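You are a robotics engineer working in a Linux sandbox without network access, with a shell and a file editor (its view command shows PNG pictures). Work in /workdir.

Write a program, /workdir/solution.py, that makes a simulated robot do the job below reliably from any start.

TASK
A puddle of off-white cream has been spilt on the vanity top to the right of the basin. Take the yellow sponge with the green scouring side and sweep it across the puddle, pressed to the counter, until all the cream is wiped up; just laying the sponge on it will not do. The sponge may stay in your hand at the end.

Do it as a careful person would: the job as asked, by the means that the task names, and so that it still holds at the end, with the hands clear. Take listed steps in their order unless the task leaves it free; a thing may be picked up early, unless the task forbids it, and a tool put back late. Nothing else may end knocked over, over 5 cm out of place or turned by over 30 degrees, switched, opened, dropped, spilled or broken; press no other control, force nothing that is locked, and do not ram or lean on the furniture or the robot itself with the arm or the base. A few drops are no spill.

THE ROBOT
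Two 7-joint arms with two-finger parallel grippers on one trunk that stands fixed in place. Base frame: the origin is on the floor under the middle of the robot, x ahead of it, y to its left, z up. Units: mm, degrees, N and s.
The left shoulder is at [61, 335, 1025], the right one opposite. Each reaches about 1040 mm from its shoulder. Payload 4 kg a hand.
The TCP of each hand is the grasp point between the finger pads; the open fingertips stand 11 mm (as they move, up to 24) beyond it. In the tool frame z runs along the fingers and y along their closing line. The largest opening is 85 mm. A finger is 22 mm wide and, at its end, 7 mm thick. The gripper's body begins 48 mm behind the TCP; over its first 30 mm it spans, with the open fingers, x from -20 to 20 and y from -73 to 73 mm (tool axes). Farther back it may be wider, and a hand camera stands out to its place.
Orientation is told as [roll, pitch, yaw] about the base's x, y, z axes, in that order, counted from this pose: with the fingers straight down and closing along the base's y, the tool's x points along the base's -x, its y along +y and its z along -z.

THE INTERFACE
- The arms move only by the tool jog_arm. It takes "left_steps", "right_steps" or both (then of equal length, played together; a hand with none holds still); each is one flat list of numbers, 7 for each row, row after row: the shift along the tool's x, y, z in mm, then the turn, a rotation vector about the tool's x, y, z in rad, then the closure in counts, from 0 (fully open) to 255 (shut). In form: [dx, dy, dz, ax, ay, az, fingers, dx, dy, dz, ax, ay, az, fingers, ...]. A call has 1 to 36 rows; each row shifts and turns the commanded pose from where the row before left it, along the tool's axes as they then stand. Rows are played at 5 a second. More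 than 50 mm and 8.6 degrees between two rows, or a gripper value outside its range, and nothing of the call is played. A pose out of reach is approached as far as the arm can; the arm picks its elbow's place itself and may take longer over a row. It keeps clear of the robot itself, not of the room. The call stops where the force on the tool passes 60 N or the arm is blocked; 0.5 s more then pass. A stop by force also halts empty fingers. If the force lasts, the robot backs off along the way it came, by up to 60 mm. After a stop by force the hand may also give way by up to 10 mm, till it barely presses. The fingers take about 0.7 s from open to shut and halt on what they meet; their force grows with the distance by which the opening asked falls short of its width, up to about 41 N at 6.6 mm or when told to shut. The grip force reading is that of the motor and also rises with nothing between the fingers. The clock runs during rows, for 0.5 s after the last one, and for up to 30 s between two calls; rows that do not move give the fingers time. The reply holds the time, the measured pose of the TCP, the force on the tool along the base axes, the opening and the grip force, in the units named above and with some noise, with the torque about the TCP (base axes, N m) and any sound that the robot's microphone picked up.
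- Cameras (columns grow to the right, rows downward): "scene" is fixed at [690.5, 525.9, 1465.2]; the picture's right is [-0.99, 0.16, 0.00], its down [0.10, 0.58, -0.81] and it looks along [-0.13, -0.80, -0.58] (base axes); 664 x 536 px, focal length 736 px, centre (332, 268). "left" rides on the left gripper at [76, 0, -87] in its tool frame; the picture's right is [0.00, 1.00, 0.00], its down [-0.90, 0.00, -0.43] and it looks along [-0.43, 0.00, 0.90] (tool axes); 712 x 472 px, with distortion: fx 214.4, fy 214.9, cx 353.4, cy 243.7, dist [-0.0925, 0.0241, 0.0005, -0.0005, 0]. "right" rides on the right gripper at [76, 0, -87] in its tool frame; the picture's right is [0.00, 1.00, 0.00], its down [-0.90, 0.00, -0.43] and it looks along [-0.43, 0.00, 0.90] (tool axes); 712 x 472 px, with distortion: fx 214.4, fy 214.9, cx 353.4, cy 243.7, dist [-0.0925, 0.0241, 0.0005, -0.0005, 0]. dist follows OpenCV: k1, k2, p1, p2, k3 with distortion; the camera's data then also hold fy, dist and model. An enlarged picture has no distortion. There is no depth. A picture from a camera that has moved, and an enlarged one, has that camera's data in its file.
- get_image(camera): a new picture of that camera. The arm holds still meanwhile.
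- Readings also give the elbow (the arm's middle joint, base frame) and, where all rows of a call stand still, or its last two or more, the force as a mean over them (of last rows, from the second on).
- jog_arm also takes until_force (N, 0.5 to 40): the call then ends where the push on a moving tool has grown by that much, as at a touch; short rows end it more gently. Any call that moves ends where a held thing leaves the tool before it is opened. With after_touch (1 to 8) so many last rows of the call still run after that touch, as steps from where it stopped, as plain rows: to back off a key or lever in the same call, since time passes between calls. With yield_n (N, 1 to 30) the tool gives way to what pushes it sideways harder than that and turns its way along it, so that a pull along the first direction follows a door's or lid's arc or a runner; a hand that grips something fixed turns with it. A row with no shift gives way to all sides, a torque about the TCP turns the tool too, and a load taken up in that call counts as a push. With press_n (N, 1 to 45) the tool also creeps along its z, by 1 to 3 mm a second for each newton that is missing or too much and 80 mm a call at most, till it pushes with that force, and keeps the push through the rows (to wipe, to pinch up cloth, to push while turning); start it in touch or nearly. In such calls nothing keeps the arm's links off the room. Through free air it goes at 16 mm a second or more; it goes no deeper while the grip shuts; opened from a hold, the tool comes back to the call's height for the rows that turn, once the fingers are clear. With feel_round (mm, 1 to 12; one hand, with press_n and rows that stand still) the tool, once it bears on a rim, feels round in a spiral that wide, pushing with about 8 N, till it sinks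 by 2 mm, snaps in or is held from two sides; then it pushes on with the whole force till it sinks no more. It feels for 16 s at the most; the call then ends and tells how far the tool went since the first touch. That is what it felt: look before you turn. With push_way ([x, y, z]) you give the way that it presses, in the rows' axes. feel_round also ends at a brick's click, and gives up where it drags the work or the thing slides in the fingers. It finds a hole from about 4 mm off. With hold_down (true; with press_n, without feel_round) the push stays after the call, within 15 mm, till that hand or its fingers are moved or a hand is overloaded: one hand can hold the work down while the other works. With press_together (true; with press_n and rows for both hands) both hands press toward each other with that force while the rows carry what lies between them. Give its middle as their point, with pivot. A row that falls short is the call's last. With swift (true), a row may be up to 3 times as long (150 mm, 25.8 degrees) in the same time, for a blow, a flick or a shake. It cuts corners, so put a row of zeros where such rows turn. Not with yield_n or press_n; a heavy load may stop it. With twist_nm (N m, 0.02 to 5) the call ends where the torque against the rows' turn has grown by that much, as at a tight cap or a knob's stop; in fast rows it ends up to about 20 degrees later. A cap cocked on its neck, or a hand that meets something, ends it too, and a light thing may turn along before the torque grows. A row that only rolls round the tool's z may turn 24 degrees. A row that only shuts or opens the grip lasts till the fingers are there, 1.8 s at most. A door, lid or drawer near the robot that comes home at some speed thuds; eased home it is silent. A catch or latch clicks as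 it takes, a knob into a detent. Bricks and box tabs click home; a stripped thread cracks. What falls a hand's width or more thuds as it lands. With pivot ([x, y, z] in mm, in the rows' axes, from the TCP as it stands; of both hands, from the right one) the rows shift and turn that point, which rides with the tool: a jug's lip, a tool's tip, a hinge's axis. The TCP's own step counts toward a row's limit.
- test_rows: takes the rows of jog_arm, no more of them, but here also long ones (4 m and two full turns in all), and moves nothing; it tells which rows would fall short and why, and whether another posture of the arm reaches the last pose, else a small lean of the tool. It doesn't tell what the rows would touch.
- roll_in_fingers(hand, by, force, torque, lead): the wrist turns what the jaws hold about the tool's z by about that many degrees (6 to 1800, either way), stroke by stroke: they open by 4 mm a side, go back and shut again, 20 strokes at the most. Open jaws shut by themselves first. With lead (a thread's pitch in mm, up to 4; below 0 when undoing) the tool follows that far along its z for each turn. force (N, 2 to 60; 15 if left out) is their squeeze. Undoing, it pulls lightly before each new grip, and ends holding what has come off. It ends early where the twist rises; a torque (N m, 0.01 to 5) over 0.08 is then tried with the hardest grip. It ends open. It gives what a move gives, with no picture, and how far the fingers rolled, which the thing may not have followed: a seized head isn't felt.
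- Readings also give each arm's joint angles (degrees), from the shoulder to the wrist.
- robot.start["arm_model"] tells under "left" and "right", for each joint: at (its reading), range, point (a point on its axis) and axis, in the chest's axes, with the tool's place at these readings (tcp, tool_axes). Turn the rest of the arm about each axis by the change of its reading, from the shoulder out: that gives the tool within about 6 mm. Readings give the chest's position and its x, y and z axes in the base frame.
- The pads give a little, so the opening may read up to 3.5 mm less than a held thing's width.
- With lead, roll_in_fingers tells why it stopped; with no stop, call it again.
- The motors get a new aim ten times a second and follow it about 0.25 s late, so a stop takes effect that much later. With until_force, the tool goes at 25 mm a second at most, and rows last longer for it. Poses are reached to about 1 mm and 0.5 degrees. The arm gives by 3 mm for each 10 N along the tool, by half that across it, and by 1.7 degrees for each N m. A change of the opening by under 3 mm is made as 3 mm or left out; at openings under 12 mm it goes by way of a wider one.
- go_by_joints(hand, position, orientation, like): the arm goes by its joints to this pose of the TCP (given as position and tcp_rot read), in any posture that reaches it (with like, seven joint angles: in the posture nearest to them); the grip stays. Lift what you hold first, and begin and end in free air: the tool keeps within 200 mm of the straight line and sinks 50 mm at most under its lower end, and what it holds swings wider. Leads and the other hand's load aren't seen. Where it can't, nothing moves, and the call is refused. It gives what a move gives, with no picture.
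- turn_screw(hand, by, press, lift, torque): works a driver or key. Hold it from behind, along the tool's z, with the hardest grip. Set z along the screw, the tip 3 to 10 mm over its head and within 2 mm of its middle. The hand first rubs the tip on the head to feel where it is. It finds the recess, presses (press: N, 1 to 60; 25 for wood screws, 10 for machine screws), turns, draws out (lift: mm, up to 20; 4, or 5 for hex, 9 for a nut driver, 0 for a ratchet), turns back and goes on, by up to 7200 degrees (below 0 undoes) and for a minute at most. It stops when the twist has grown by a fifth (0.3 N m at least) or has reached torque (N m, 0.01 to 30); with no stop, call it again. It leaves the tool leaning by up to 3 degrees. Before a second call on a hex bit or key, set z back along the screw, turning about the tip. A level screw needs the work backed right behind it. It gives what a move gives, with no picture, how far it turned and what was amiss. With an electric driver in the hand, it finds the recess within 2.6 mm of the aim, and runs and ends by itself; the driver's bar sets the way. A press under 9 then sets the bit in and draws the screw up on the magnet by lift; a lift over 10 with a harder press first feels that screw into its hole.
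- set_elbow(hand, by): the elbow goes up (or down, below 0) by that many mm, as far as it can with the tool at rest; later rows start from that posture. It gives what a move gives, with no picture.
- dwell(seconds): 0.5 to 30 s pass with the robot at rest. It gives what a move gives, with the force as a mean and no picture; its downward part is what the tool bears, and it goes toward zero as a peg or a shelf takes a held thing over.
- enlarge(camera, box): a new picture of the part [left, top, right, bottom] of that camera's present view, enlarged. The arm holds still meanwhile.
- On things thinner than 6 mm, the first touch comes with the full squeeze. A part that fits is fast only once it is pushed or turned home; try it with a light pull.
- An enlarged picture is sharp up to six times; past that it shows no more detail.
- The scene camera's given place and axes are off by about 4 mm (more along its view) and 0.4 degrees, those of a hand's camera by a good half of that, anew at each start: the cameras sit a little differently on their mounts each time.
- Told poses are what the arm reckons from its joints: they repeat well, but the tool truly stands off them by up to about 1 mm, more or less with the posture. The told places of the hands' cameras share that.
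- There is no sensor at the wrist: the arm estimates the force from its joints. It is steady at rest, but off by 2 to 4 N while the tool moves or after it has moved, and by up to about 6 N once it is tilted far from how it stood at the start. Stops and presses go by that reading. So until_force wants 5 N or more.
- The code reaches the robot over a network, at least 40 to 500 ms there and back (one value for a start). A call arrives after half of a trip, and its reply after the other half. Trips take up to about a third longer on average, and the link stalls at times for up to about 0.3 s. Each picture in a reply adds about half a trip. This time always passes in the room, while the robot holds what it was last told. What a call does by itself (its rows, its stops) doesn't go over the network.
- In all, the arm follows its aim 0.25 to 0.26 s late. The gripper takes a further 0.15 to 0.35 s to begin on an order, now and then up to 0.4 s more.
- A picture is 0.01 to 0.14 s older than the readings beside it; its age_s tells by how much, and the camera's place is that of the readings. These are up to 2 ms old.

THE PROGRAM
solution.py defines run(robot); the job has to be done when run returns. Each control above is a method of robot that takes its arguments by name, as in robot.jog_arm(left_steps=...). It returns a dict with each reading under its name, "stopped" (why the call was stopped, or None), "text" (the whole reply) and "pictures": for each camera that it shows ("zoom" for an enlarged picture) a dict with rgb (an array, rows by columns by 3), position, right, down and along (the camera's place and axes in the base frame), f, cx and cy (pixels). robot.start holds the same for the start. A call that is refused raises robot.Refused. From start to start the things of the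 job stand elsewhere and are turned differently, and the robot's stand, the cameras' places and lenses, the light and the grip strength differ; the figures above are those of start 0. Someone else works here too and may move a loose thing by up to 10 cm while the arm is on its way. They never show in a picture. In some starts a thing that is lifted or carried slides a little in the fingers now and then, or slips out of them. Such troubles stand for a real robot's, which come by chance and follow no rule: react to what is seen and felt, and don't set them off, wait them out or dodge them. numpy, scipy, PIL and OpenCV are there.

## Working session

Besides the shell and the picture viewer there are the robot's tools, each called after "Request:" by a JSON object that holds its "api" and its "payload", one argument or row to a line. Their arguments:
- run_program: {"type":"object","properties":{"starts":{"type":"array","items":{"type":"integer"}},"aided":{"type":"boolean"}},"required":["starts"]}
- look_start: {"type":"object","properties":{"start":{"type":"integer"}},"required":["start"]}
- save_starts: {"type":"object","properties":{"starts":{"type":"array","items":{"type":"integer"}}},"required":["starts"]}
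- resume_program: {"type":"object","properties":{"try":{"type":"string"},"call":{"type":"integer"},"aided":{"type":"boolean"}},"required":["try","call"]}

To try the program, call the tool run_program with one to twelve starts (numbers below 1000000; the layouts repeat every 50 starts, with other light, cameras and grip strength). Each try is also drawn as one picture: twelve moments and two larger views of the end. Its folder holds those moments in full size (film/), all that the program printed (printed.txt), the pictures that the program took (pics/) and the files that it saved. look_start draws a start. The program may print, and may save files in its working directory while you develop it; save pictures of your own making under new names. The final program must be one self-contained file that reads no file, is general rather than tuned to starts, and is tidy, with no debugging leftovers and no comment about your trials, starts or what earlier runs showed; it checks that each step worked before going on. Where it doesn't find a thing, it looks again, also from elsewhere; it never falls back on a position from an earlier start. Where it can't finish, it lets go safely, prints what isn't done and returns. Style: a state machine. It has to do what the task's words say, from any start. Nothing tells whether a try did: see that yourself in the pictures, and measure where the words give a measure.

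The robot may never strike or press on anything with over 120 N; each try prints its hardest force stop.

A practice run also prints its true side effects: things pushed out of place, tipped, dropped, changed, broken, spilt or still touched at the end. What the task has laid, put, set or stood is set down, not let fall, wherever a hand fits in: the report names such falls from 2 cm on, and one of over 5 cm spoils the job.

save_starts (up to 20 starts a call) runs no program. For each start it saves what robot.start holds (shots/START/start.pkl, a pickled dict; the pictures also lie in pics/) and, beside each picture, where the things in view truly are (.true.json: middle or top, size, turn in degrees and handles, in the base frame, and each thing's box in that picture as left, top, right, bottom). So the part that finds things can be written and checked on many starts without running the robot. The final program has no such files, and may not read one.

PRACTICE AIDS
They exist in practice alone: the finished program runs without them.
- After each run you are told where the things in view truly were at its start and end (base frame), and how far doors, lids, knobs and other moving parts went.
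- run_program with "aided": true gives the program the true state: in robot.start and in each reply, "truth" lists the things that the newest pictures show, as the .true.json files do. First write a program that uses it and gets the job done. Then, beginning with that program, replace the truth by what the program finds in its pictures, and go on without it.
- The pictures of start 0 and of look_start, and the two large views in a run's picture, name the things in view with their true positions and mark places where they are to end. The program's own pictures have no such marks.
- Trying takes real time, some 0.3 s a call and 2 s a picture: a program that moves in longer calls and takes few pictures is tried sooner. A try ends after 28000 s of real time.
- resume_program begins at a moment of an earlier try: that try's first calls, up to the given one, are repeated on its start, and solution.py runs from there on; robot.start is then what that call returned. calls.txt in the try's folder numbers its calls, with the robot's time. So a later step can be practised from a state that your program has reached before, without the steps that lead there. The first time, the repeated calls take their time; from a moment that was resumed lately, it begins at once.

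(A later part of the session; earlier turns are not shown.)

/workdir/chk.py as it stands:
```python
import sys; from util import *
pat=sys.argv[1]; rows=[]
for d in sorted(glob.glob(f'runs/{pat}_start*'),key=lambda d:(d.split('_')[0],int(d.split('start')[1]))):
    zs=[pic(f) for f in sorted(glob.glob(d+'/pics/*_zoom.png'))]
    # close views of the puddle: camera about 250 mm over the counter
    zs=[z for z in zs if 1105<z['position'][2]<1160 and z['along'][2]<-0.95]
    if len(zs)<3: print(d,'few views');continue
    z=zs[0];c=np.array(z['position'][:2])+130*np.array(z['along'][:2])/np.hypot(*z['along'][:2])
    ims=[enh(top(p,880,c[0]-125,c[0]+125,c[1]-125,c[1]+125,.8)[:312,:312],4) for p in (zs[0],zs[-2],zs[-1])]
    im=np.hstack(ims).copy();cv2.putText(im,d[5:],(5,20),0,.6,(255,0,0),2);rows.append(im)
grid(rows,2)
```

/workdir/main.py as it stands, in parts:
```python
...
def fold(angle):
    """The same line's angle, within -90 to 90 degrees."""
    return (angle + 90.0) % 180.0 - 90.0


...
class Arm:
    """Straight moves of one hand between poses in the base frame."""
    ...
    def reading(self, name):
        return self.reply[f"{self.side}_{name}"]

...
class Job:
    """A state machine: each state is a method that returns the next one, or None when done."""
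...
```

```bash
cd /workdir && sed -n 420,747p main.py
```

```text
        self.cream = None       # places that still have to be wiped
        self.holding = False
        self.visits = {}

    def run(self):
        limits = {self.retreat: 3, self.feel_counter: 3, self.approach: 24, self.turn_sponge: 8, self.inspect: 5}
        state = self.make_room
        try:
            while state:
                self.visits[state] = self.visits.get(state, 0) + 1
                if self.visits[state] > limits.get(state, 12):
                    raise Unfinished(f"too many attempts to {state.__name__.replace('_', ' ')}")
                try:
                    state = state()
                except FellShort:
                    state = self.retreat
            print("Done: the cream is wiped up and the sponge lies on the counter.")
        except (Unfinished, self.robot.Refused) as reason:
            self.withdraw()
            print(f"Not done: the cream has not been seen to be all wiped up, since {reason}.")

    # ---- states

    def make_room(self):
        self.bring_out(self.arm)
        return self.locate_sponge

    def retreat(self):
        """Draw back from the counter and start afresh, with every joint far from its ends."""
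        self.release()
        arm = self.in_front
        with suppress(FellShort):
            arm.follow(Pose(arm.lookouts()[0].position, arm.aim.axes))
        arm.come_out()
        return self.locate_sponge

    def locate_sponge(self):
        for camera in self.overviews():
            self.sponge = self.see_sponge(camera)
            if self.sponge:
                if self.counter_felt:
                    return self.approach
                self.counter = self.sponge.top - SPONGE_HEIGHT
                return self.locate_cream
        raise Unfinished("the sponge is not to be found lying green side up")

    def locate_cream(self):
        """Pick the puddle out in an overview, then confirm and outline it from close by."""
        for camera in self.overviews():
            overview = self.counter_map(camera, self.sponge.middle, close=False)
            rough = overview and overview.puddle()
            if rough is None:
                continue
            for view in self.close_views(middle_of(rough)):
                self.puddle = self.cream = view.puddle()
                if self.puddle is not None:
                    return self.feel_counter
        raise Unfinished("no puddle is to be found")

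    def feel_counter(self):
        """Touch the bare counter beside the puddle, on the side away from the sponge, for its exact height."""
        middle = middle_of(self.puddle)
        heading = self.arm.heading_to(middle)
        aside = (radius_of(self.puddle) + 35.0) * way(heading + 90)
        place = max(middle + aside, middle - aside, key=lambda side: np.linalg.norm(side - self.sponge.middle))
        ahead, below = fingertip_offset(FEEL_TILT)
        touching = Pose.leaning(place - ahead * way(heading), self.counter + below, heading, FEEL_TILT)
        self.arm.closure = HOLD
        clear = touching.raised(SPONGE_HEIGHT + SEEN_TOO_LOW)
        self.hop(self.arm, clear)
        # A touch in the first stretch is too high to be the counter.
        if self.arm.follow(touching.raised(SEEN_TOO_LOW), step=6.0, until_force=TOUCH_FORCE):
            if not self.arm.follow(touching.raised(-SEEN_TOO_HIGH), step=2.0, until_force=TOUCH_FORCE):
                self.counter, self.counter_felt = self.arm.measured().position[2] - below, True
        self.arm.follow(clear, step=12.0)
        self.arm.closure = OPEN
        return self.approach if self.counter_felt else self.locate_sponge

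    def approach(self):
        """Hover by the sponge and look at it afresh, until it is where the plan has it."""
        self.grasp = self.plan_grasp()
        if self.grasp:
            hover = self.grasp.pose.raised(20.0).backed(65.0)
        else:
            heading = self.arm.heading_to(self.sponge.middle)
            hover = Pose.leaning(self.sponge.middle - 65.0 * way(heading), self.sponge.top + 70.0, heading, 50.0)
        self.hop(self.arm, hover)
        seen = self.see_sponge()
        if seen is None:
            return self.locate_sponge
        in_place = seen.is_near(self.sponge, 15.0, 6.0)
        self.sponge = seen
        if not in_place:
            return self.approach
        planned, self.grasp = self.grasp, self.plan_grasp()
        if self.grasp is None:
            return self.turn_sponge
        return self.take_sponge if planned and abs(planned.heading - self.grasp.heading) < 25.0 else self.approach

    def turn_sponge(self):
        """Set two fingertips on the pad and twist the sponge till its length points at the shoulder."""
        arc, turn = self.plan_twist()
        self.arm.closure = PRONGS
        self.arm.travel(arc[0].raised(20.0))
        if self.arm.follow(arc[0].raised(-TWIST_DEPTH), step=6.0, until_force=15.0):
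            self.arm.follow(*(pose.raised(-TWIST_DEPTH) for pose in arc[1:]), turn=3.0)
            self.sponge = Sponge(self.sponge.middle, self.sponge.top, self.sponge.angle + turn)
        self.arm.follow(self.arm.aim.raised(45.0), step=10.0)
        self.arm.set_fingers(OPEN)
        return self.approach

    def take_sponge(self):
        pose = self.grasp.pose
        self.arm.travel(pose.raised(28.0), step=15.0)
        lowered = self.arm.follow(pose, step=6.0, until_force=12.0)
        if lowered and lies_between_fingers(self.picture(), self.sponge, self.grasp.heading):
            self.arm.set_fingers(HOLD)
            self.holding = True
            self.arm.follow(pose.raised(CARRY_LIFT), step=6.0)
            if self.grips_sponge():
                return self.wipe
        self.release()
        return self.approach

    def wipe(self):
        """Sweep the pressed sponge broadside over the cream, lane by lane."""
        strokes = self.plan_strokes()
        start = strokes[0][0]
        self.arm.follow(start.raised(CARRY_LIFT), step=20.0, turn=5.0)
        if not self.grips_sponge():
            self.release()
            return self.locate_sponge
        self.arm.follow(start.raised(0.6 * CARRY_LIFT), step=5.0)
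        unloaded = self.arm.upward_force()
        depth = 4.0
        for begin, end in strokes:
            depth = self.press(begin, depth, unloaded)
            if depth is None or not self.arm.follow(end.raised(-depth), step=10.0) or not self.grips_sponge():
                self.release()
                return self.locate_sponge
        self.release()
        return self.inspect

    def inspect(self):
        """Look over the swept area from two sides; what one view suspects counts unless the other clears it."""
        low, high = self.puddle.min(axis=0), self.puddle.max(axis=0)
        views = list(islice(self.close_views(middle_of(self.puddle)), 2))
        if not views:
            raise Unfinished("every camera is dazzled")
        first, second = views[0], views[-1]
        swept = np.all((first.places > low - SWEPT_MARGIN) & (first.places < high + SWEPT_MARGIN), axis=-1)
        soiled = (first.soiled() & ~second.spotless()) | (second.soiled() & ~first.spotless())
        patches = blobs(swept & soiled, 5 / first.cell ** 2)
        if not patches:
            return None
        # The sponge's size covers the rest of the way, so the strokes need not stray toward other things.
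        self.cream = np.clip(first.places[np.any(patches, axis=0)], low - 12.0, high + 12.0)
        return self.locate_sponge

    # ---- looking

    def picture(self, camera="left"):
        return self.robot.get_image(camera=camera)["pictures"][camera]

    def enlarged(self, camera, whole, place, z, radius):
        """An enlarged picture of a round piece of what the camera's whole picture shows."""
        rim = np.array([[*(place + radius * way(angle)), z] for angle in range(0, 360, 30)])
        pixels = np.clip(to_pixels(whole, rim), 0, whole["rgb"].shape[1::-1])
        box = [int(value) for value in (*pixels.min(axis=0), *pixels.max(axis=0))]
        return self.robot.enlarge(camera=camera, box=box)["pictures"]["zoom"]

    def see_sponge(self, camera="left"):
        whole = self.picture(camera)
        rough = find_sponge(whole, self.counter)
        return rough and find_sponge(self.enlarged(camera, whole, rough.middle, rough.top, 80.0), self.counter)

    def overviews(self):
        """Cameras that overlook the work place, from one viewpoint after another."""
        for arm in (self.arm, self.spare):
            for lookout in arm.lookouts():
                self.hop(arm, lookout)
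                yield from (arm.side, "scene")

    def close_ups(self, place):
        """Cameras that show a place in detail, from one side after another, since glare may hide a part."""
        for arm in (self.arm, self.spare):
            for swing in (10.0, -22.0):
                heading = arm.heading_to(place) + arm.mirror * swing
                pose = Pose.leaning(place - 130.0 * way(heading), self.counter + 135.0, heading, LOOK_TILT)
                if arm.reaches(pose):
                    self.hop(arm, pose)
                    yield arm.side
        self.hop(self.in_front, self.in_front.lookouts()[0])
        yield "scene"

    def close_views(self, place):
        return filter(None, (self.counter_map(camera, place, close=True) for camera in self.close_ups(place)))

    def counter_map(self, camera, place, close):
        """A fine or a wide map round a place, or None. The exposure varies, so washed-out pictures are retaken."""
        whole = self.picture(camera)
        if not shows(whole, place, self.counter):
            return None
        for _ in range(6):
            if close:
                zoom = self.enlarged(camera, whole, place, self.counter, 115.0)
                view = CounterMap(zoom, place, self.counter, 140.0, 0.7)
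            else:
                view = CounterMap(self.picture(camera), place, self.counter, 400.0, 2.0)
            if view.washed_out < MAX_WASHED_OUT:
                return view
        return None

    def grips_sponge(self):
        return self.arm.reading("finger_force") > HOLD_FORCE

    # ---- planning

    def plan_grasp(self):
        """The least strained grasp across the sponge's width that the arm reaches, or None."""
        sponge = self.sponge
        outward = self.arm.heading_to(sponge.middle)
        lengthwise = outward + fold(sponge.angle - outward)
        toward_outward = np.sign(outward - lengthwise)
        for skew, tilt, short in GRASPS:
            heading = lengthwise + toward_outward * min(skew, abs(outward - lengthwise))
            z = self.counter + GRIP_CLEARANCE + fingertip_offset(tilt)[1]
            pose = Pose.leaning(sponge.middle - short * way(lengthwise), z, heading, tilt)
            if self.arm.reaches(pose.raised(28.0)) and self.arm.reaches(pose.raised(20.0).backed(65.0)):
                return Grasp(pose, heading, tilt)
        return None

    def plan_twist(self):
        """Poses along the widest useful twist, with the fingertips just on the pad, and its angle."""
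        sponge = self.sponge
        outward = self.arm.heading_to(sponge.middle)
        for tilt, short in TWISTS:
            ahead, below = fingertip_offset(tilt)
            pivot, z = sponge.middle - short * way(outward), self.counter + SPONGE_HEIGHT + below
            poses = {swing: Pose.leaning(pivot - ahead * way(outward + swing), z, outward + swing, tilt)
                     for swing in range(-33, 34)}
            span = max((swing for swing, pose in poses.items() if self.arm.reaches(pose)), default=0)
            if span >= 10:
                half = int(np.clip(round(fold(outward - sponge.angle) / 2), -span, span))
                return [poses[round(swing)] for swing in np.linspace(-half, half, 9)], 2 * half
        raise Unfinished("the sponge lies out of reach")

    def plan_strokes(self):
        """Pairs of poses, with the sponge just resting: from bare counter over the cream to bare counter.

        The last stroke ends to the right, away from the basin, where the sponge is left.
        """
        heading = self.arm.heading_to(middle_of(self.puddle)) / 2
        ahead, leftward = way(heading), way(heading + 90)
        near, far = np.min(self.cream @ ahead), np.max(self.cream @ ahead)
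        spread = max((far - near) / 2 - LANE_INSET, 8.0)
        offsets = np.linspace(spread, -spread, int(2 * spread / LANE_SPACING) + 2)
        lanes = [0.0, *(offset for offset in offsets if abs(offset) > 4.0), 0.0]

        extent = np.vstack([self.puddle, self.cream]) @ leftward
        margin = PAD_WIDTH / 2 + RUN_UP
        ends = [extent.min() - margin, extent.max() + margin]
        side = int(self.sponge.middle @ leftward > np.mean(ends))
        if (side + len(lanes)) % 2:
            lanes.append(0.0)
        behind = (self.sponge.middle - self.grasp.pose.position[:2]) @ way(self.grasp.heading)

        def pose(lane, across):
            place = ((near + far) / 2 + lane - behind) * ahead + across * leftward
            return Pose.leaning(place, self.grasp.pose.position[2], heading, self.grasp.tilt)

        strokes = []
        for number, lane in enumerate(lanes, 1):
            run_out = 35.0 if number == len(lanes) else 0.0
            strokes.append((pose(lane, ends[side]), pose(lane, ends[1 - side] - run_out)))
            side = 1 - side
        if not all(self.arm.reaches(end) for stroke in strokes for end in stroke):
            raise Unfinished("the cream lies out of reach")
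        return strokes

    # ---- moving

    def bring_out(self, arm):
        """Only one hand is at the counter at a time."""
        if arm is not self.in_front:
            self.in_front.park()
            self.in_front = arm
            arm.come_out()

    def hop(self, arm, goal):
        """Move an empty hand, rising first so that it passes over the sponge."""
        self.bring_out(arm)
        if not arm.is_at(goal):
            rise = 0.0 if self.counter is None else self.counter + SPONGE_HEIGHT + 55.0 - arm.aim.position[2]
            arm.travel(*([arm.aim.raised(rise)] if rise > 0 else []), goal)

    def press(self, resting, depth, unloaded):
        """Aim ever deeper under the resting pose till the sponge is pressed down.

        Returns that depth, or None if the fingers would meet the counter first.
        """
        lowest = self.counter + MIN_CLEARANCE + fingertip_offset(self.grasp.tilt)[1]
        while self.arm.follow(resting.raised(-depth), step=8.0):
            push = self.arm.upward_force() - unloaded
            if push >= WIPE_FORCE:
                return depth
            if self.arm.measured().position[2] < lowest + 1.0 or depth > 26.0:
                return depth if push >= MIN_WIPE_FORCE else None
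            depth += np.clip(WIPE_FORCE - push, 2.0, 5.0)
        return None

    def release(self):
        """Bring a held sponge to rest on the counter, open the fingers and lift them clear."""
        if self.holding:
            self.arm.follow(self.arm.aim.raised(self.grasp.pose.position[2] - self.arm.aim.position[2]), step=5.0)
        self.arm.set_fingers(OPEN)
        self.holding = False
        self.arm.follow(self.arm.aim.raised(35.0), self.arm.aim.raised(45.0).backed(25.0), step=12.0)

    def withdraw(self):
        try:
            self.release()
        except (Unfinished, self.robot.Refused) as reason:
            print(f"The hand could not be withdrawn: {reason}.")


def run(robot):
    Job(robot).run()
```

```bash
cd /workdir && cat > dev_tail.py <<'EOF'

# ---- dev logging
np.set_printoptions(precision=1, suppress=True)
def _log(*a):
    with open('dev.txt', 'a') as f: print(*a, file=f)
def _wrap():
    play = Arm.play
    def p(self, rows, **o):
        try: ok = play(self, rows, **o)
        except FellShort:
            _log('   FELLSHORT', self.side, self.reading('joint angles'), [l for l in self.reply['text'].split('\n') if 'reach' in l]); raise
        r = self.reading
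        _log(f"   {self.side[0]} t{self.reply['t']} n{len(rows)} aim{self.aim.position} at{r('position')} {r('tcp_rot')} F{r('ft_force')} op{r('opening')} ff{r('finger_force')} j{np.round(r('joint angles'))} e{np.round(r('elbow'))}", self.reply['stopped'] or '', [l for l in self.reply['text'].split('\n') if ':' not in l or 'sound' in l or 'short' in l] or '')
        return ok
    Arm.play = p
    co = Arm.come_out
    def g(self):
        _log('   COME_OUT', self.side); co(self)
    Arm.come_out = g
    cm = Job.counter_map
    def c(self, camera, place, close):
        v = cm(self, camera, place, close)
        _log('   MAP', camera, 'close' if close else 'wide', place, v and round(float(v.washed_out), 3))
        return v
    Job.counter_map = c
    for n in ('make_room','retreat','locate_sponge','locate_cream','feel_counter','approach','turn_sponge','take_sponge','wipe','inspect'):
        def w(f, n=n):
            def g(self):
                _log('STATE', n); nxt = f(self)
                s = self.sponge
                _log('  ->', s and f"{s.middle} {s.top:.1f} {fold(s.angle):.1f}", 'counter', self.counter and round(self.counter,1), 'grasp', self.grasp and (round(self.grasp.heading), self.grasp.tilt), 'cream', None if self.cream is None else f"{self.cream.min(0)} {self.cream.max(0)}")
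                return nxt
            g.__name__ = n; return g
        setattr(Job, n, w(getattr(Job, n)))
_wrap()
EOF
cat main.py dev_tail.py > solution.py && python3 -c "import solution" && python3 chk.py 016 && ls -la m0.png
```

```text
runs/016_start37 few views
-rw-r--r-- 1 agent agent 2702895 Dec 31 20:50 m0.png
```

Request:
{"api": "run_program", "payload": {
  "starts": [328,37,36,38,237,333]
}}

```text
start 328: the program ran to its end; ended at 206 s after 140 calls; force stops 0; side effects: none; picture: runs/029_start328/film.png
truly, at the start (base frame, mm): sponge middle [633.0, -2.0, 896.0]; makeup mirror head middle [738.0, -308.0, 1173.0], turned to 37.0 degrees (shut -20.0, open 200.0); mirror light knob middle [709.0, -265.0, 918.0], turned to 0.0 degrees (shut 0.0, open 90.0); mirror cord middle [641.0, -367.0, 887.0]; makeup mirror middle [738.0, -308.0, 1030.0], turned -146.0 degrees; paper towel roll middle [835.0, -150.0, 1021.0], turned 110.0 degrees
truly, at the end (base frame, mm): sponge middle [710.0, -36.0, 896.0]; paper towel roll middle [835.0, -150.0, 1021.0], turned 110.0 degrees; pink lotion spray button middle [888.0, -64.0, 1006.0], slid to -0.0 (shut 0.0, open 5.0); pink lotion cap middle [888.0, -64.0, 998.0], turned -96.0 degrees; pink lotion bottle middle [888.0, -64.0, 937.0], turned -96.0 degrees; mirror light knob middle [709.0, -265.0, 918.0], turned to 0.0 degrees (shut 0.0, open 90.0); black body mist cap middle [943.0, -10.0, 1062.0], turned -102.0 degrees; black body mist bottle middle [943.0, -10.0, 968.0], turned -102.0 degrees; roll-on perfume cap middle [955.0, -117.0, 983.0], turned -90.0 degrees; makeup mirror middle [738.0, -308.0, 1030.0], turned -146.0 degrees; brow gel cap middle [972.0, -65.0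, 975.0], turned -90.0 degrees; roll-on perfume bottle middle [955.0, -117.0, 929.0], turned -90.0 degrees; brow gel bottle middle [972.0, -65.0, 927.0], turned -90.0 degrees; hair mist bottle middle [963.0, -151.0, 943.0], turned 110.0 degrees; rose mist bottle middle [864.0, -292.0, 933.0], turned -125.0 degrees; mirror cord middle [641.0, -367.0, 887.0]
truly, parts that move: makeup mirror head turns from -20 (shut) to 200 (open) degrees: 37 at the start, 37 to 37 on the way, 37 at the end; mirror light knob turns from 0 (shut) to 90 (open) degrees: 0 at the start, 0 to 0 on the way, 0 at the end; pink lotion spray button slides from 0 (shut) to 5 (open) mm: -0 at the start, -0 to -0 on the way, -0 at the end; hair mist spray button slides from 0 (shut) to 5 (open) mm: -0 at the start, -0 to -0 on the way, -0 at the end; cold tap lever turns from 0 (shut) to 75 (open) degrees: 0 at the start, 0 to 0 on the way, 0 at the end
Done: the cream is wiped up and the sponge lies on the counter.

start 37: the program ran to its end; ended at 73 s after 54 calls; force stops 0; side effects: none; picture: runs/029_start37/film.png
truly, at the start (base frame, mm): sponge middle [710.0, 10.0, 896.0]; makeup mirror head middle [788.0, -258.0, 1173.0], turned to 37.0 degrees (shut -20.0, open 200.0); night light switch middle [634.0, -461.0, 1178.0], slid to 0.0 (shut 0.0, open 10.0); mirror cord middle [691.0, -317.0, 887.0]; mirror light knob middle [759.0, -215.0, 918.0], turned to 0.0 degrees (shut 0.0, open 90.0); night light middle [629.0, -482.0, 1218.0], turned 180.0 degrees; makeup mirror middle [788.0, -258.0, 1030.0], turned -146.0 degrees; tissue box middle [716.0, -430.0, 936.0], turned -90.0 degrees
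truly, at the end (base frame, mm): sponge middle [768.0, 18.0, 896.0]; night light switch middle [634.0, -461.0, 1178.0], slid to 0.0 (shut 0.0, open 10.0); night light middle [629.0, -482.0, 1218.0], turned 180.0 degrees; pink lotion cap middle [938.0, -14.0, 998.0], turned -96.0 degrees; pink lotion bottle middle [938.0, -14.0, 937.0], turned -96.0 degrees; black body mist bottle middle [993.0, 40.0, 968.0], turned -102.0 degrees; paper towel roll middle [885.0, -100.0, 1021.0], turned 110.0 degrees; mouthwash bottle middle [1078.0, 119.0, 1009.0], turned -104.0 degrees; mirror cord middle [691.0, -317.0, 887.0]; tissue box middle [716.0, -430.0, 936.0], turned -90.0 degrees; makeup mirror head middle [788.0, -258.0, 1173.0], turned to 37.0 degrees (shut -20.0, open 200.0); brow gel bottle middle [1022.0, -15.0, 927.0], turned -90.0 degrees; roll-on perfume bottle middle [1005.0, -67.0, 929.0], turned -90.0 degrees
truly, parts that move: makeup mirror head turns from -20 (shut) to 200 (open) degrees: 37 at the start, 37 to 37 on the way, 37 at the end; night light switch slides from 0 (shut) to 10 (open) mm: 0 at the start, 0 to 0 on the way, 0 at the end; mirror light knob turns from 0 (shut) to 90 (open) degrees: 0 at the start, 0 to 0 on the way, 0 at the end; pink lotion spray button slides from 0 (shut) to 5 (open) mm: -0 at the start, -0 to -0 on the way, -0 at the end; cold tap lever turns from 0 (shut) to 75 (open) degrees: 0 at the start, 0 to 0 on the way, 0 at the end; right vanity drawer slides from 0 (shut) to 360 (open) mm: 0 at the start, 0 to 0 on the way, 0 at the end; hot tap lever turns from 0 (shut) to 75 (open) degrees: 0 at the start, 0 to 0 on the way, 0 at the end
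Done: the cream is wiped up and the sponge lies on the counter.

start 36: the program ran to its end; ended at 81 s after 47 calls; force stops 0; side effects: none; picture: runs/029_start36/film.png
truly, at the start (base frame, mm): sponge middle [672.0, -61.0, 896.0]; night light middle [629.0, -532.0, 1218.0], turned 180.0 degrees; night light switch middle [634.0, -511.0, 1178.0], slid to 0.0 (shut 0.0, open 10.0)
truly, at the end (base frame, mm): sponge middle [763.0, -36.0, 896.0]; night light switch middle [634.0, -511.0, 1178.0], slid to 0.0 (shut 0.0, open 10.0); night light middle [629.0, -532.0, 1218.0], turned 180.0 degrees; pink lotion spray button middle [938.0, -64.0, 1006.0], slid to -0.0 (shut 0.0, open 5.0); pink lotion cap middle [938.0, -64.0, 998.0], turned -96.0 degrees; pink lotion bottle middle [938.0, -64.0, 937.0], turned -96.0 degrees; black body mist cap middle [993.0, -10.0, 1062.0], turned -102.0 degrees; black body mist bottle middle [993.0, -10.0, 968.0], turned -102.0 degrees; paper towel roll middle [885.0, -150.0, 1021.0], turned 110.0 degrees; mouthwash bottle middle [1078.0, 69.0, 1009.0], turned -104.0 degrees; brow gel bottle middle [1022.0, -65.0, 927.0], turned -90.0 degrees; tissue box middle [716.0, -480.0, 936.0], turned -90.0 degrees; mirror cord middle [691.0, -367.0, 887.0]; makeup mirror head middle [788.0, -308.0, 1173.0], turned to 37.0 degrees (shut -20.0, open 200.0); roll-on perfume cap middle [1005.0, -117.0, 983.0], turned -90.0 degrees; roll-on perfume bottle middle [1005.0, -117.0, 929.0], turned -90.0 degrees
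truly, parts that move: night light switch slides from 0 (shut) to 10 (open) mm: 0 at the start, 0 to 0 on the way, 0 at the end; makeup mirror head turns from -20 (shut) to 200 (open) degrees: 37 at the start, 37 to 37 on the way, 37 at the end; pink lotion spray button slides from 0 (shut) to 5 (open) mm: -0 at the start, -0 to -0 on the way, -0 at the end; mirror light knob turns from 0 (shut) to 90 (open) degrees: 0 at the start, 0 to 0 on the way, 0 at the end; cold tap lever turns from 0 (shut) to 75 (open) degrees: 0 at the start, 0 to 0 on the way, 0 at the end; hair mist spray button slides from 0 (shut) to 5 (open) mm: -0 at the start, -0 to -0 on the way, -0 at the end; right vanity drawer slides from 0 (shut) to 360 (open) mm: 0 at the start, 0 to 0 on the way, 0 at the end; eye wash box flap turns from 0 (shut) to 160 (open) degrees: -0 at the start, -0 to -0 on the way, -0 at the end
Done: the cream is wiped up and the sponge lies on the counter.

start 38: the program ran to its end; ended at 80 s after 51 calls; force stops 0; side effects: none; picture: runs/029_start38/film.png
truly, at the start (base frame, mm): sponge middle [788.0, -28.0, 896.0]
truly, at the end (base frame, mm): sponge middle [763.0, -38.0, 896.0]; night light switch middle [634.0, -511.0, 1178.0], slid to 0.0 (shut 0.0, open 10.0); night light middle [629.0, -532.0, 1218.0], turned 180.0 degrees; pink lotion cap middle [938.0, -64.0, 998.0], turned -96.0 degrees; pink lotion bottle middle [938.0, -64.0, 937.0], turned -96.0 degrees; black body mist bottle middle [993.0, -10.0, 968.0], turned -102.0 degrees; paper towel roll middle [885.0, -150.0, 1021.0], turned 110.0 degrees; makeup mirror head middle [788.0, -308.0, 1173.0], turned to 37.0 degrees (shut -20.0, open 200.0); mouthwash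 bottle middle [1078.0, 69.0, 1009.0], turned -104.0 degrees; mirror cord middle [691.0, -367.0, 887.0]; brow gel bottle middle [1022.0, -65.0, 927.0], turned -90.0 degrees; tissue box middle [716.0, -480.0, 936.0], turned -90.0 degrees; roll-on perfume bottle middle [1005.0, -117.0, 929.0], turned -90.0 degrees
truly, parts that move: night light switch slides from 0 (shut) to 10 (open) mm: 0 at the start, 0 to 0 on the way, 0 at the end; makeup mirror head turns from -20 (shut) to 200 (open) degrees: 37 at the start, 37 to 37 on the way, 37 at the end; pink lotion spray button slides from 0 (shut) to 5 (open) mm: -0 at the start, -0 to -0 on the way, -0 at the end; mirror light knob turns from 0 (shut) to 90 (open) degrees: 0 at the start, 0 to 0 on the way, 0 at the end; cold tap lever turns from 0 (shut) to 75 (open) degrees: 0 at the start, 0 to 0 on the way, 0 at the end; right vanity drawer slides from 0 (shut) to 360 (open) mm: 0 at the start, 0 to 0 on the way, 0 at the end
Done: the cream is wiped up and the sponge lies on the counter.

start 237: the program ran to its end; ended at 81 s after 46 calls; force stops 0; side effects: none; picture: runs/029_start237/film.png
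truly, at the start (base frame, mm): sponge middle [710.0, 10.0, 896.0]; makeup mirror head middle [788.0, -258.0, 1173.0], turned to 37.0 degrees (shut -20.0, open 200.0); mirror light knob middle [759.0, -215.0, 918.0], turned to 0.0 degrees (shut 0.0, open 90.0); mirror cord middle [691.0, -317.0, 887.0]; makeup mirror middle [788.0, -258.0, 1030.0], turned -146.0 degrees; paper towel roll middle [885.0, -100.0, 1021.0], turned 110.0 degrees
truly, at the end (base frame, mm): sponge middle [767.0, 15.0, 896.0]; night light switch middle [634.0, -461.0, 1178.0], slid to 0.0 (shut 0.0, open 10.0); night light middle [629.0, -482.0, 1218.0], turned 180.0 degrees; pink lotion cap middle [938.0, -14.0, 998.0], turned -96.0 degrees; pink lotion bottle middle [938.0, -14.0, 937.0], turned -96.0 degrees; black body mist bottle middle [993.0, 40.0, 968.0], turned -102.0 degrees; paper towel roll middle [885.0, -100.0, 1021.0], turned 110.0 degrees; mouthwash bottle middle [1078.0, 119.0, 1009.0], turned -104.0 degrees; mirror cord middle [691.0, -317.0, 887.0]; tissue box middle [716.0, -430.0, 936.0], turned -90.0 degrees; makeup mirror head middle [788.0, -258.0, 1173.0], turned to 37.0 degrees (shut -20.0, open 200.0); brow gel bottle middle [1022.0, -15.0, 927.0], turned -90.0 degrees; roll-on perfume bottle middle [1005.0, -67.0, 929.0], turned -90.0 degrees
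truly, parts that move: makeup mirror head turns from -20 (shut) to 200 (open) degrees: 37 at the start, 37 to 37 on the way, 37 at the end; mirror light knob turns from 0 (shut) to 90 (open) degrees: 0 at the start, 0 to 0 on the way, 0 at the end; pink lotion spray button slides from 0 (shut) to 5 (open) mm: -0 at the start, -0 to -0 on the way, -0 at the end; cold tap lever turns from 0 (shut) to 75 (open) degrees: 0 at the start, 0 to 0 on the way, 0 at the end; right vanity drawer slides from 0 (shut) to 360 (open) mm: 0 at the start, 0 to 0 on the way, 0 at the end; eye wash box flap turns from 0 (shut) to 160 (open) degrees: -0 at the start, -0 to -0 on the way, -0 at the end; night light switch slides from 0 (shut) to 10 (open) mm: 0 at the start, 0 to 0 on the way, 0 at the end
Done: the cream is wiped up and the sponge lies on the counter.

start 333: the program ran to its end; ended at 99 s after 47 calls; force stops 0; side effects: none; picture: runs/029_start333/film.png
truly, at the start (base frame, mm): sponge middle [740.0, -58.0, 896.0]; makeup mirror head middle [838.0, -308.0, 1173.0], turned to 37.0 degrees (shut -20.0, open 200.0); mirror cord middle [741.0, -367.0, 887.0]; mirror light knob middle [809.0, -265.0, 918.0], turned to 0.0 degrees (shut 0.0, open 90.0)
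truly, at the end (base frame, mm): sponge middle [813.0, -42.0, 896.0]; night light switch middle [684.0, -511.0, 1178.0], slid to 0.0 (shut 0.0, open 10.0); pink lotion bottle middle [988.0, -64.0, 937.0], turned -96.0 degrees; night light middle [679.0, -532.0, 1218.0], turned 180.0 degrees; black body mist bottle middle [1043.0, -10.0, 968.0], turned -102.0 degrees; paper towel roll middle [935.0, -150.0, 1021.0], turned 110.0 degrees; mouthwash bottle middle [1128.0, 69.0, 1009.0], turned -104.0 degrees; brow gel bottle middle [1072.0, -65.0, 927.0], turned -90.0 degrees; roll-on perfume bottle middle [1055.0, -117.0, 929.0], turned -90.0 degrees
truly, parts that move: makeup mirror head turns from -20 (shut) to 200 (open) degrees: 37 at the start, 37 to 37 on the way, 37 at the end; mirror light knob turns from 0 (shut) to 90 (open) degrees: 0 at the start, 0 to 0 on the way, 0 at the end; pink lotion spray button slides from 0 (shut) to 5 (open) mm: -0 at the start, -0 to -0 on the way, -0 at the end; cold tap lever turns from 0 (shut) to 75 (open) degrees: 0 at the start, 0 to 0 on the way, 0 at the end; right vanity drawer slides from 0 (shut) to 360 (open) mm: 0 at the start, 0 to 0 on the way, 0 at the end; night light switch slides from 0 (shut) to 10 (open) mm: 0 at the start, 0 to 0 on the way, 0 at the end
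Done: the cream is wiped up and the sponge lies on the counter.
```

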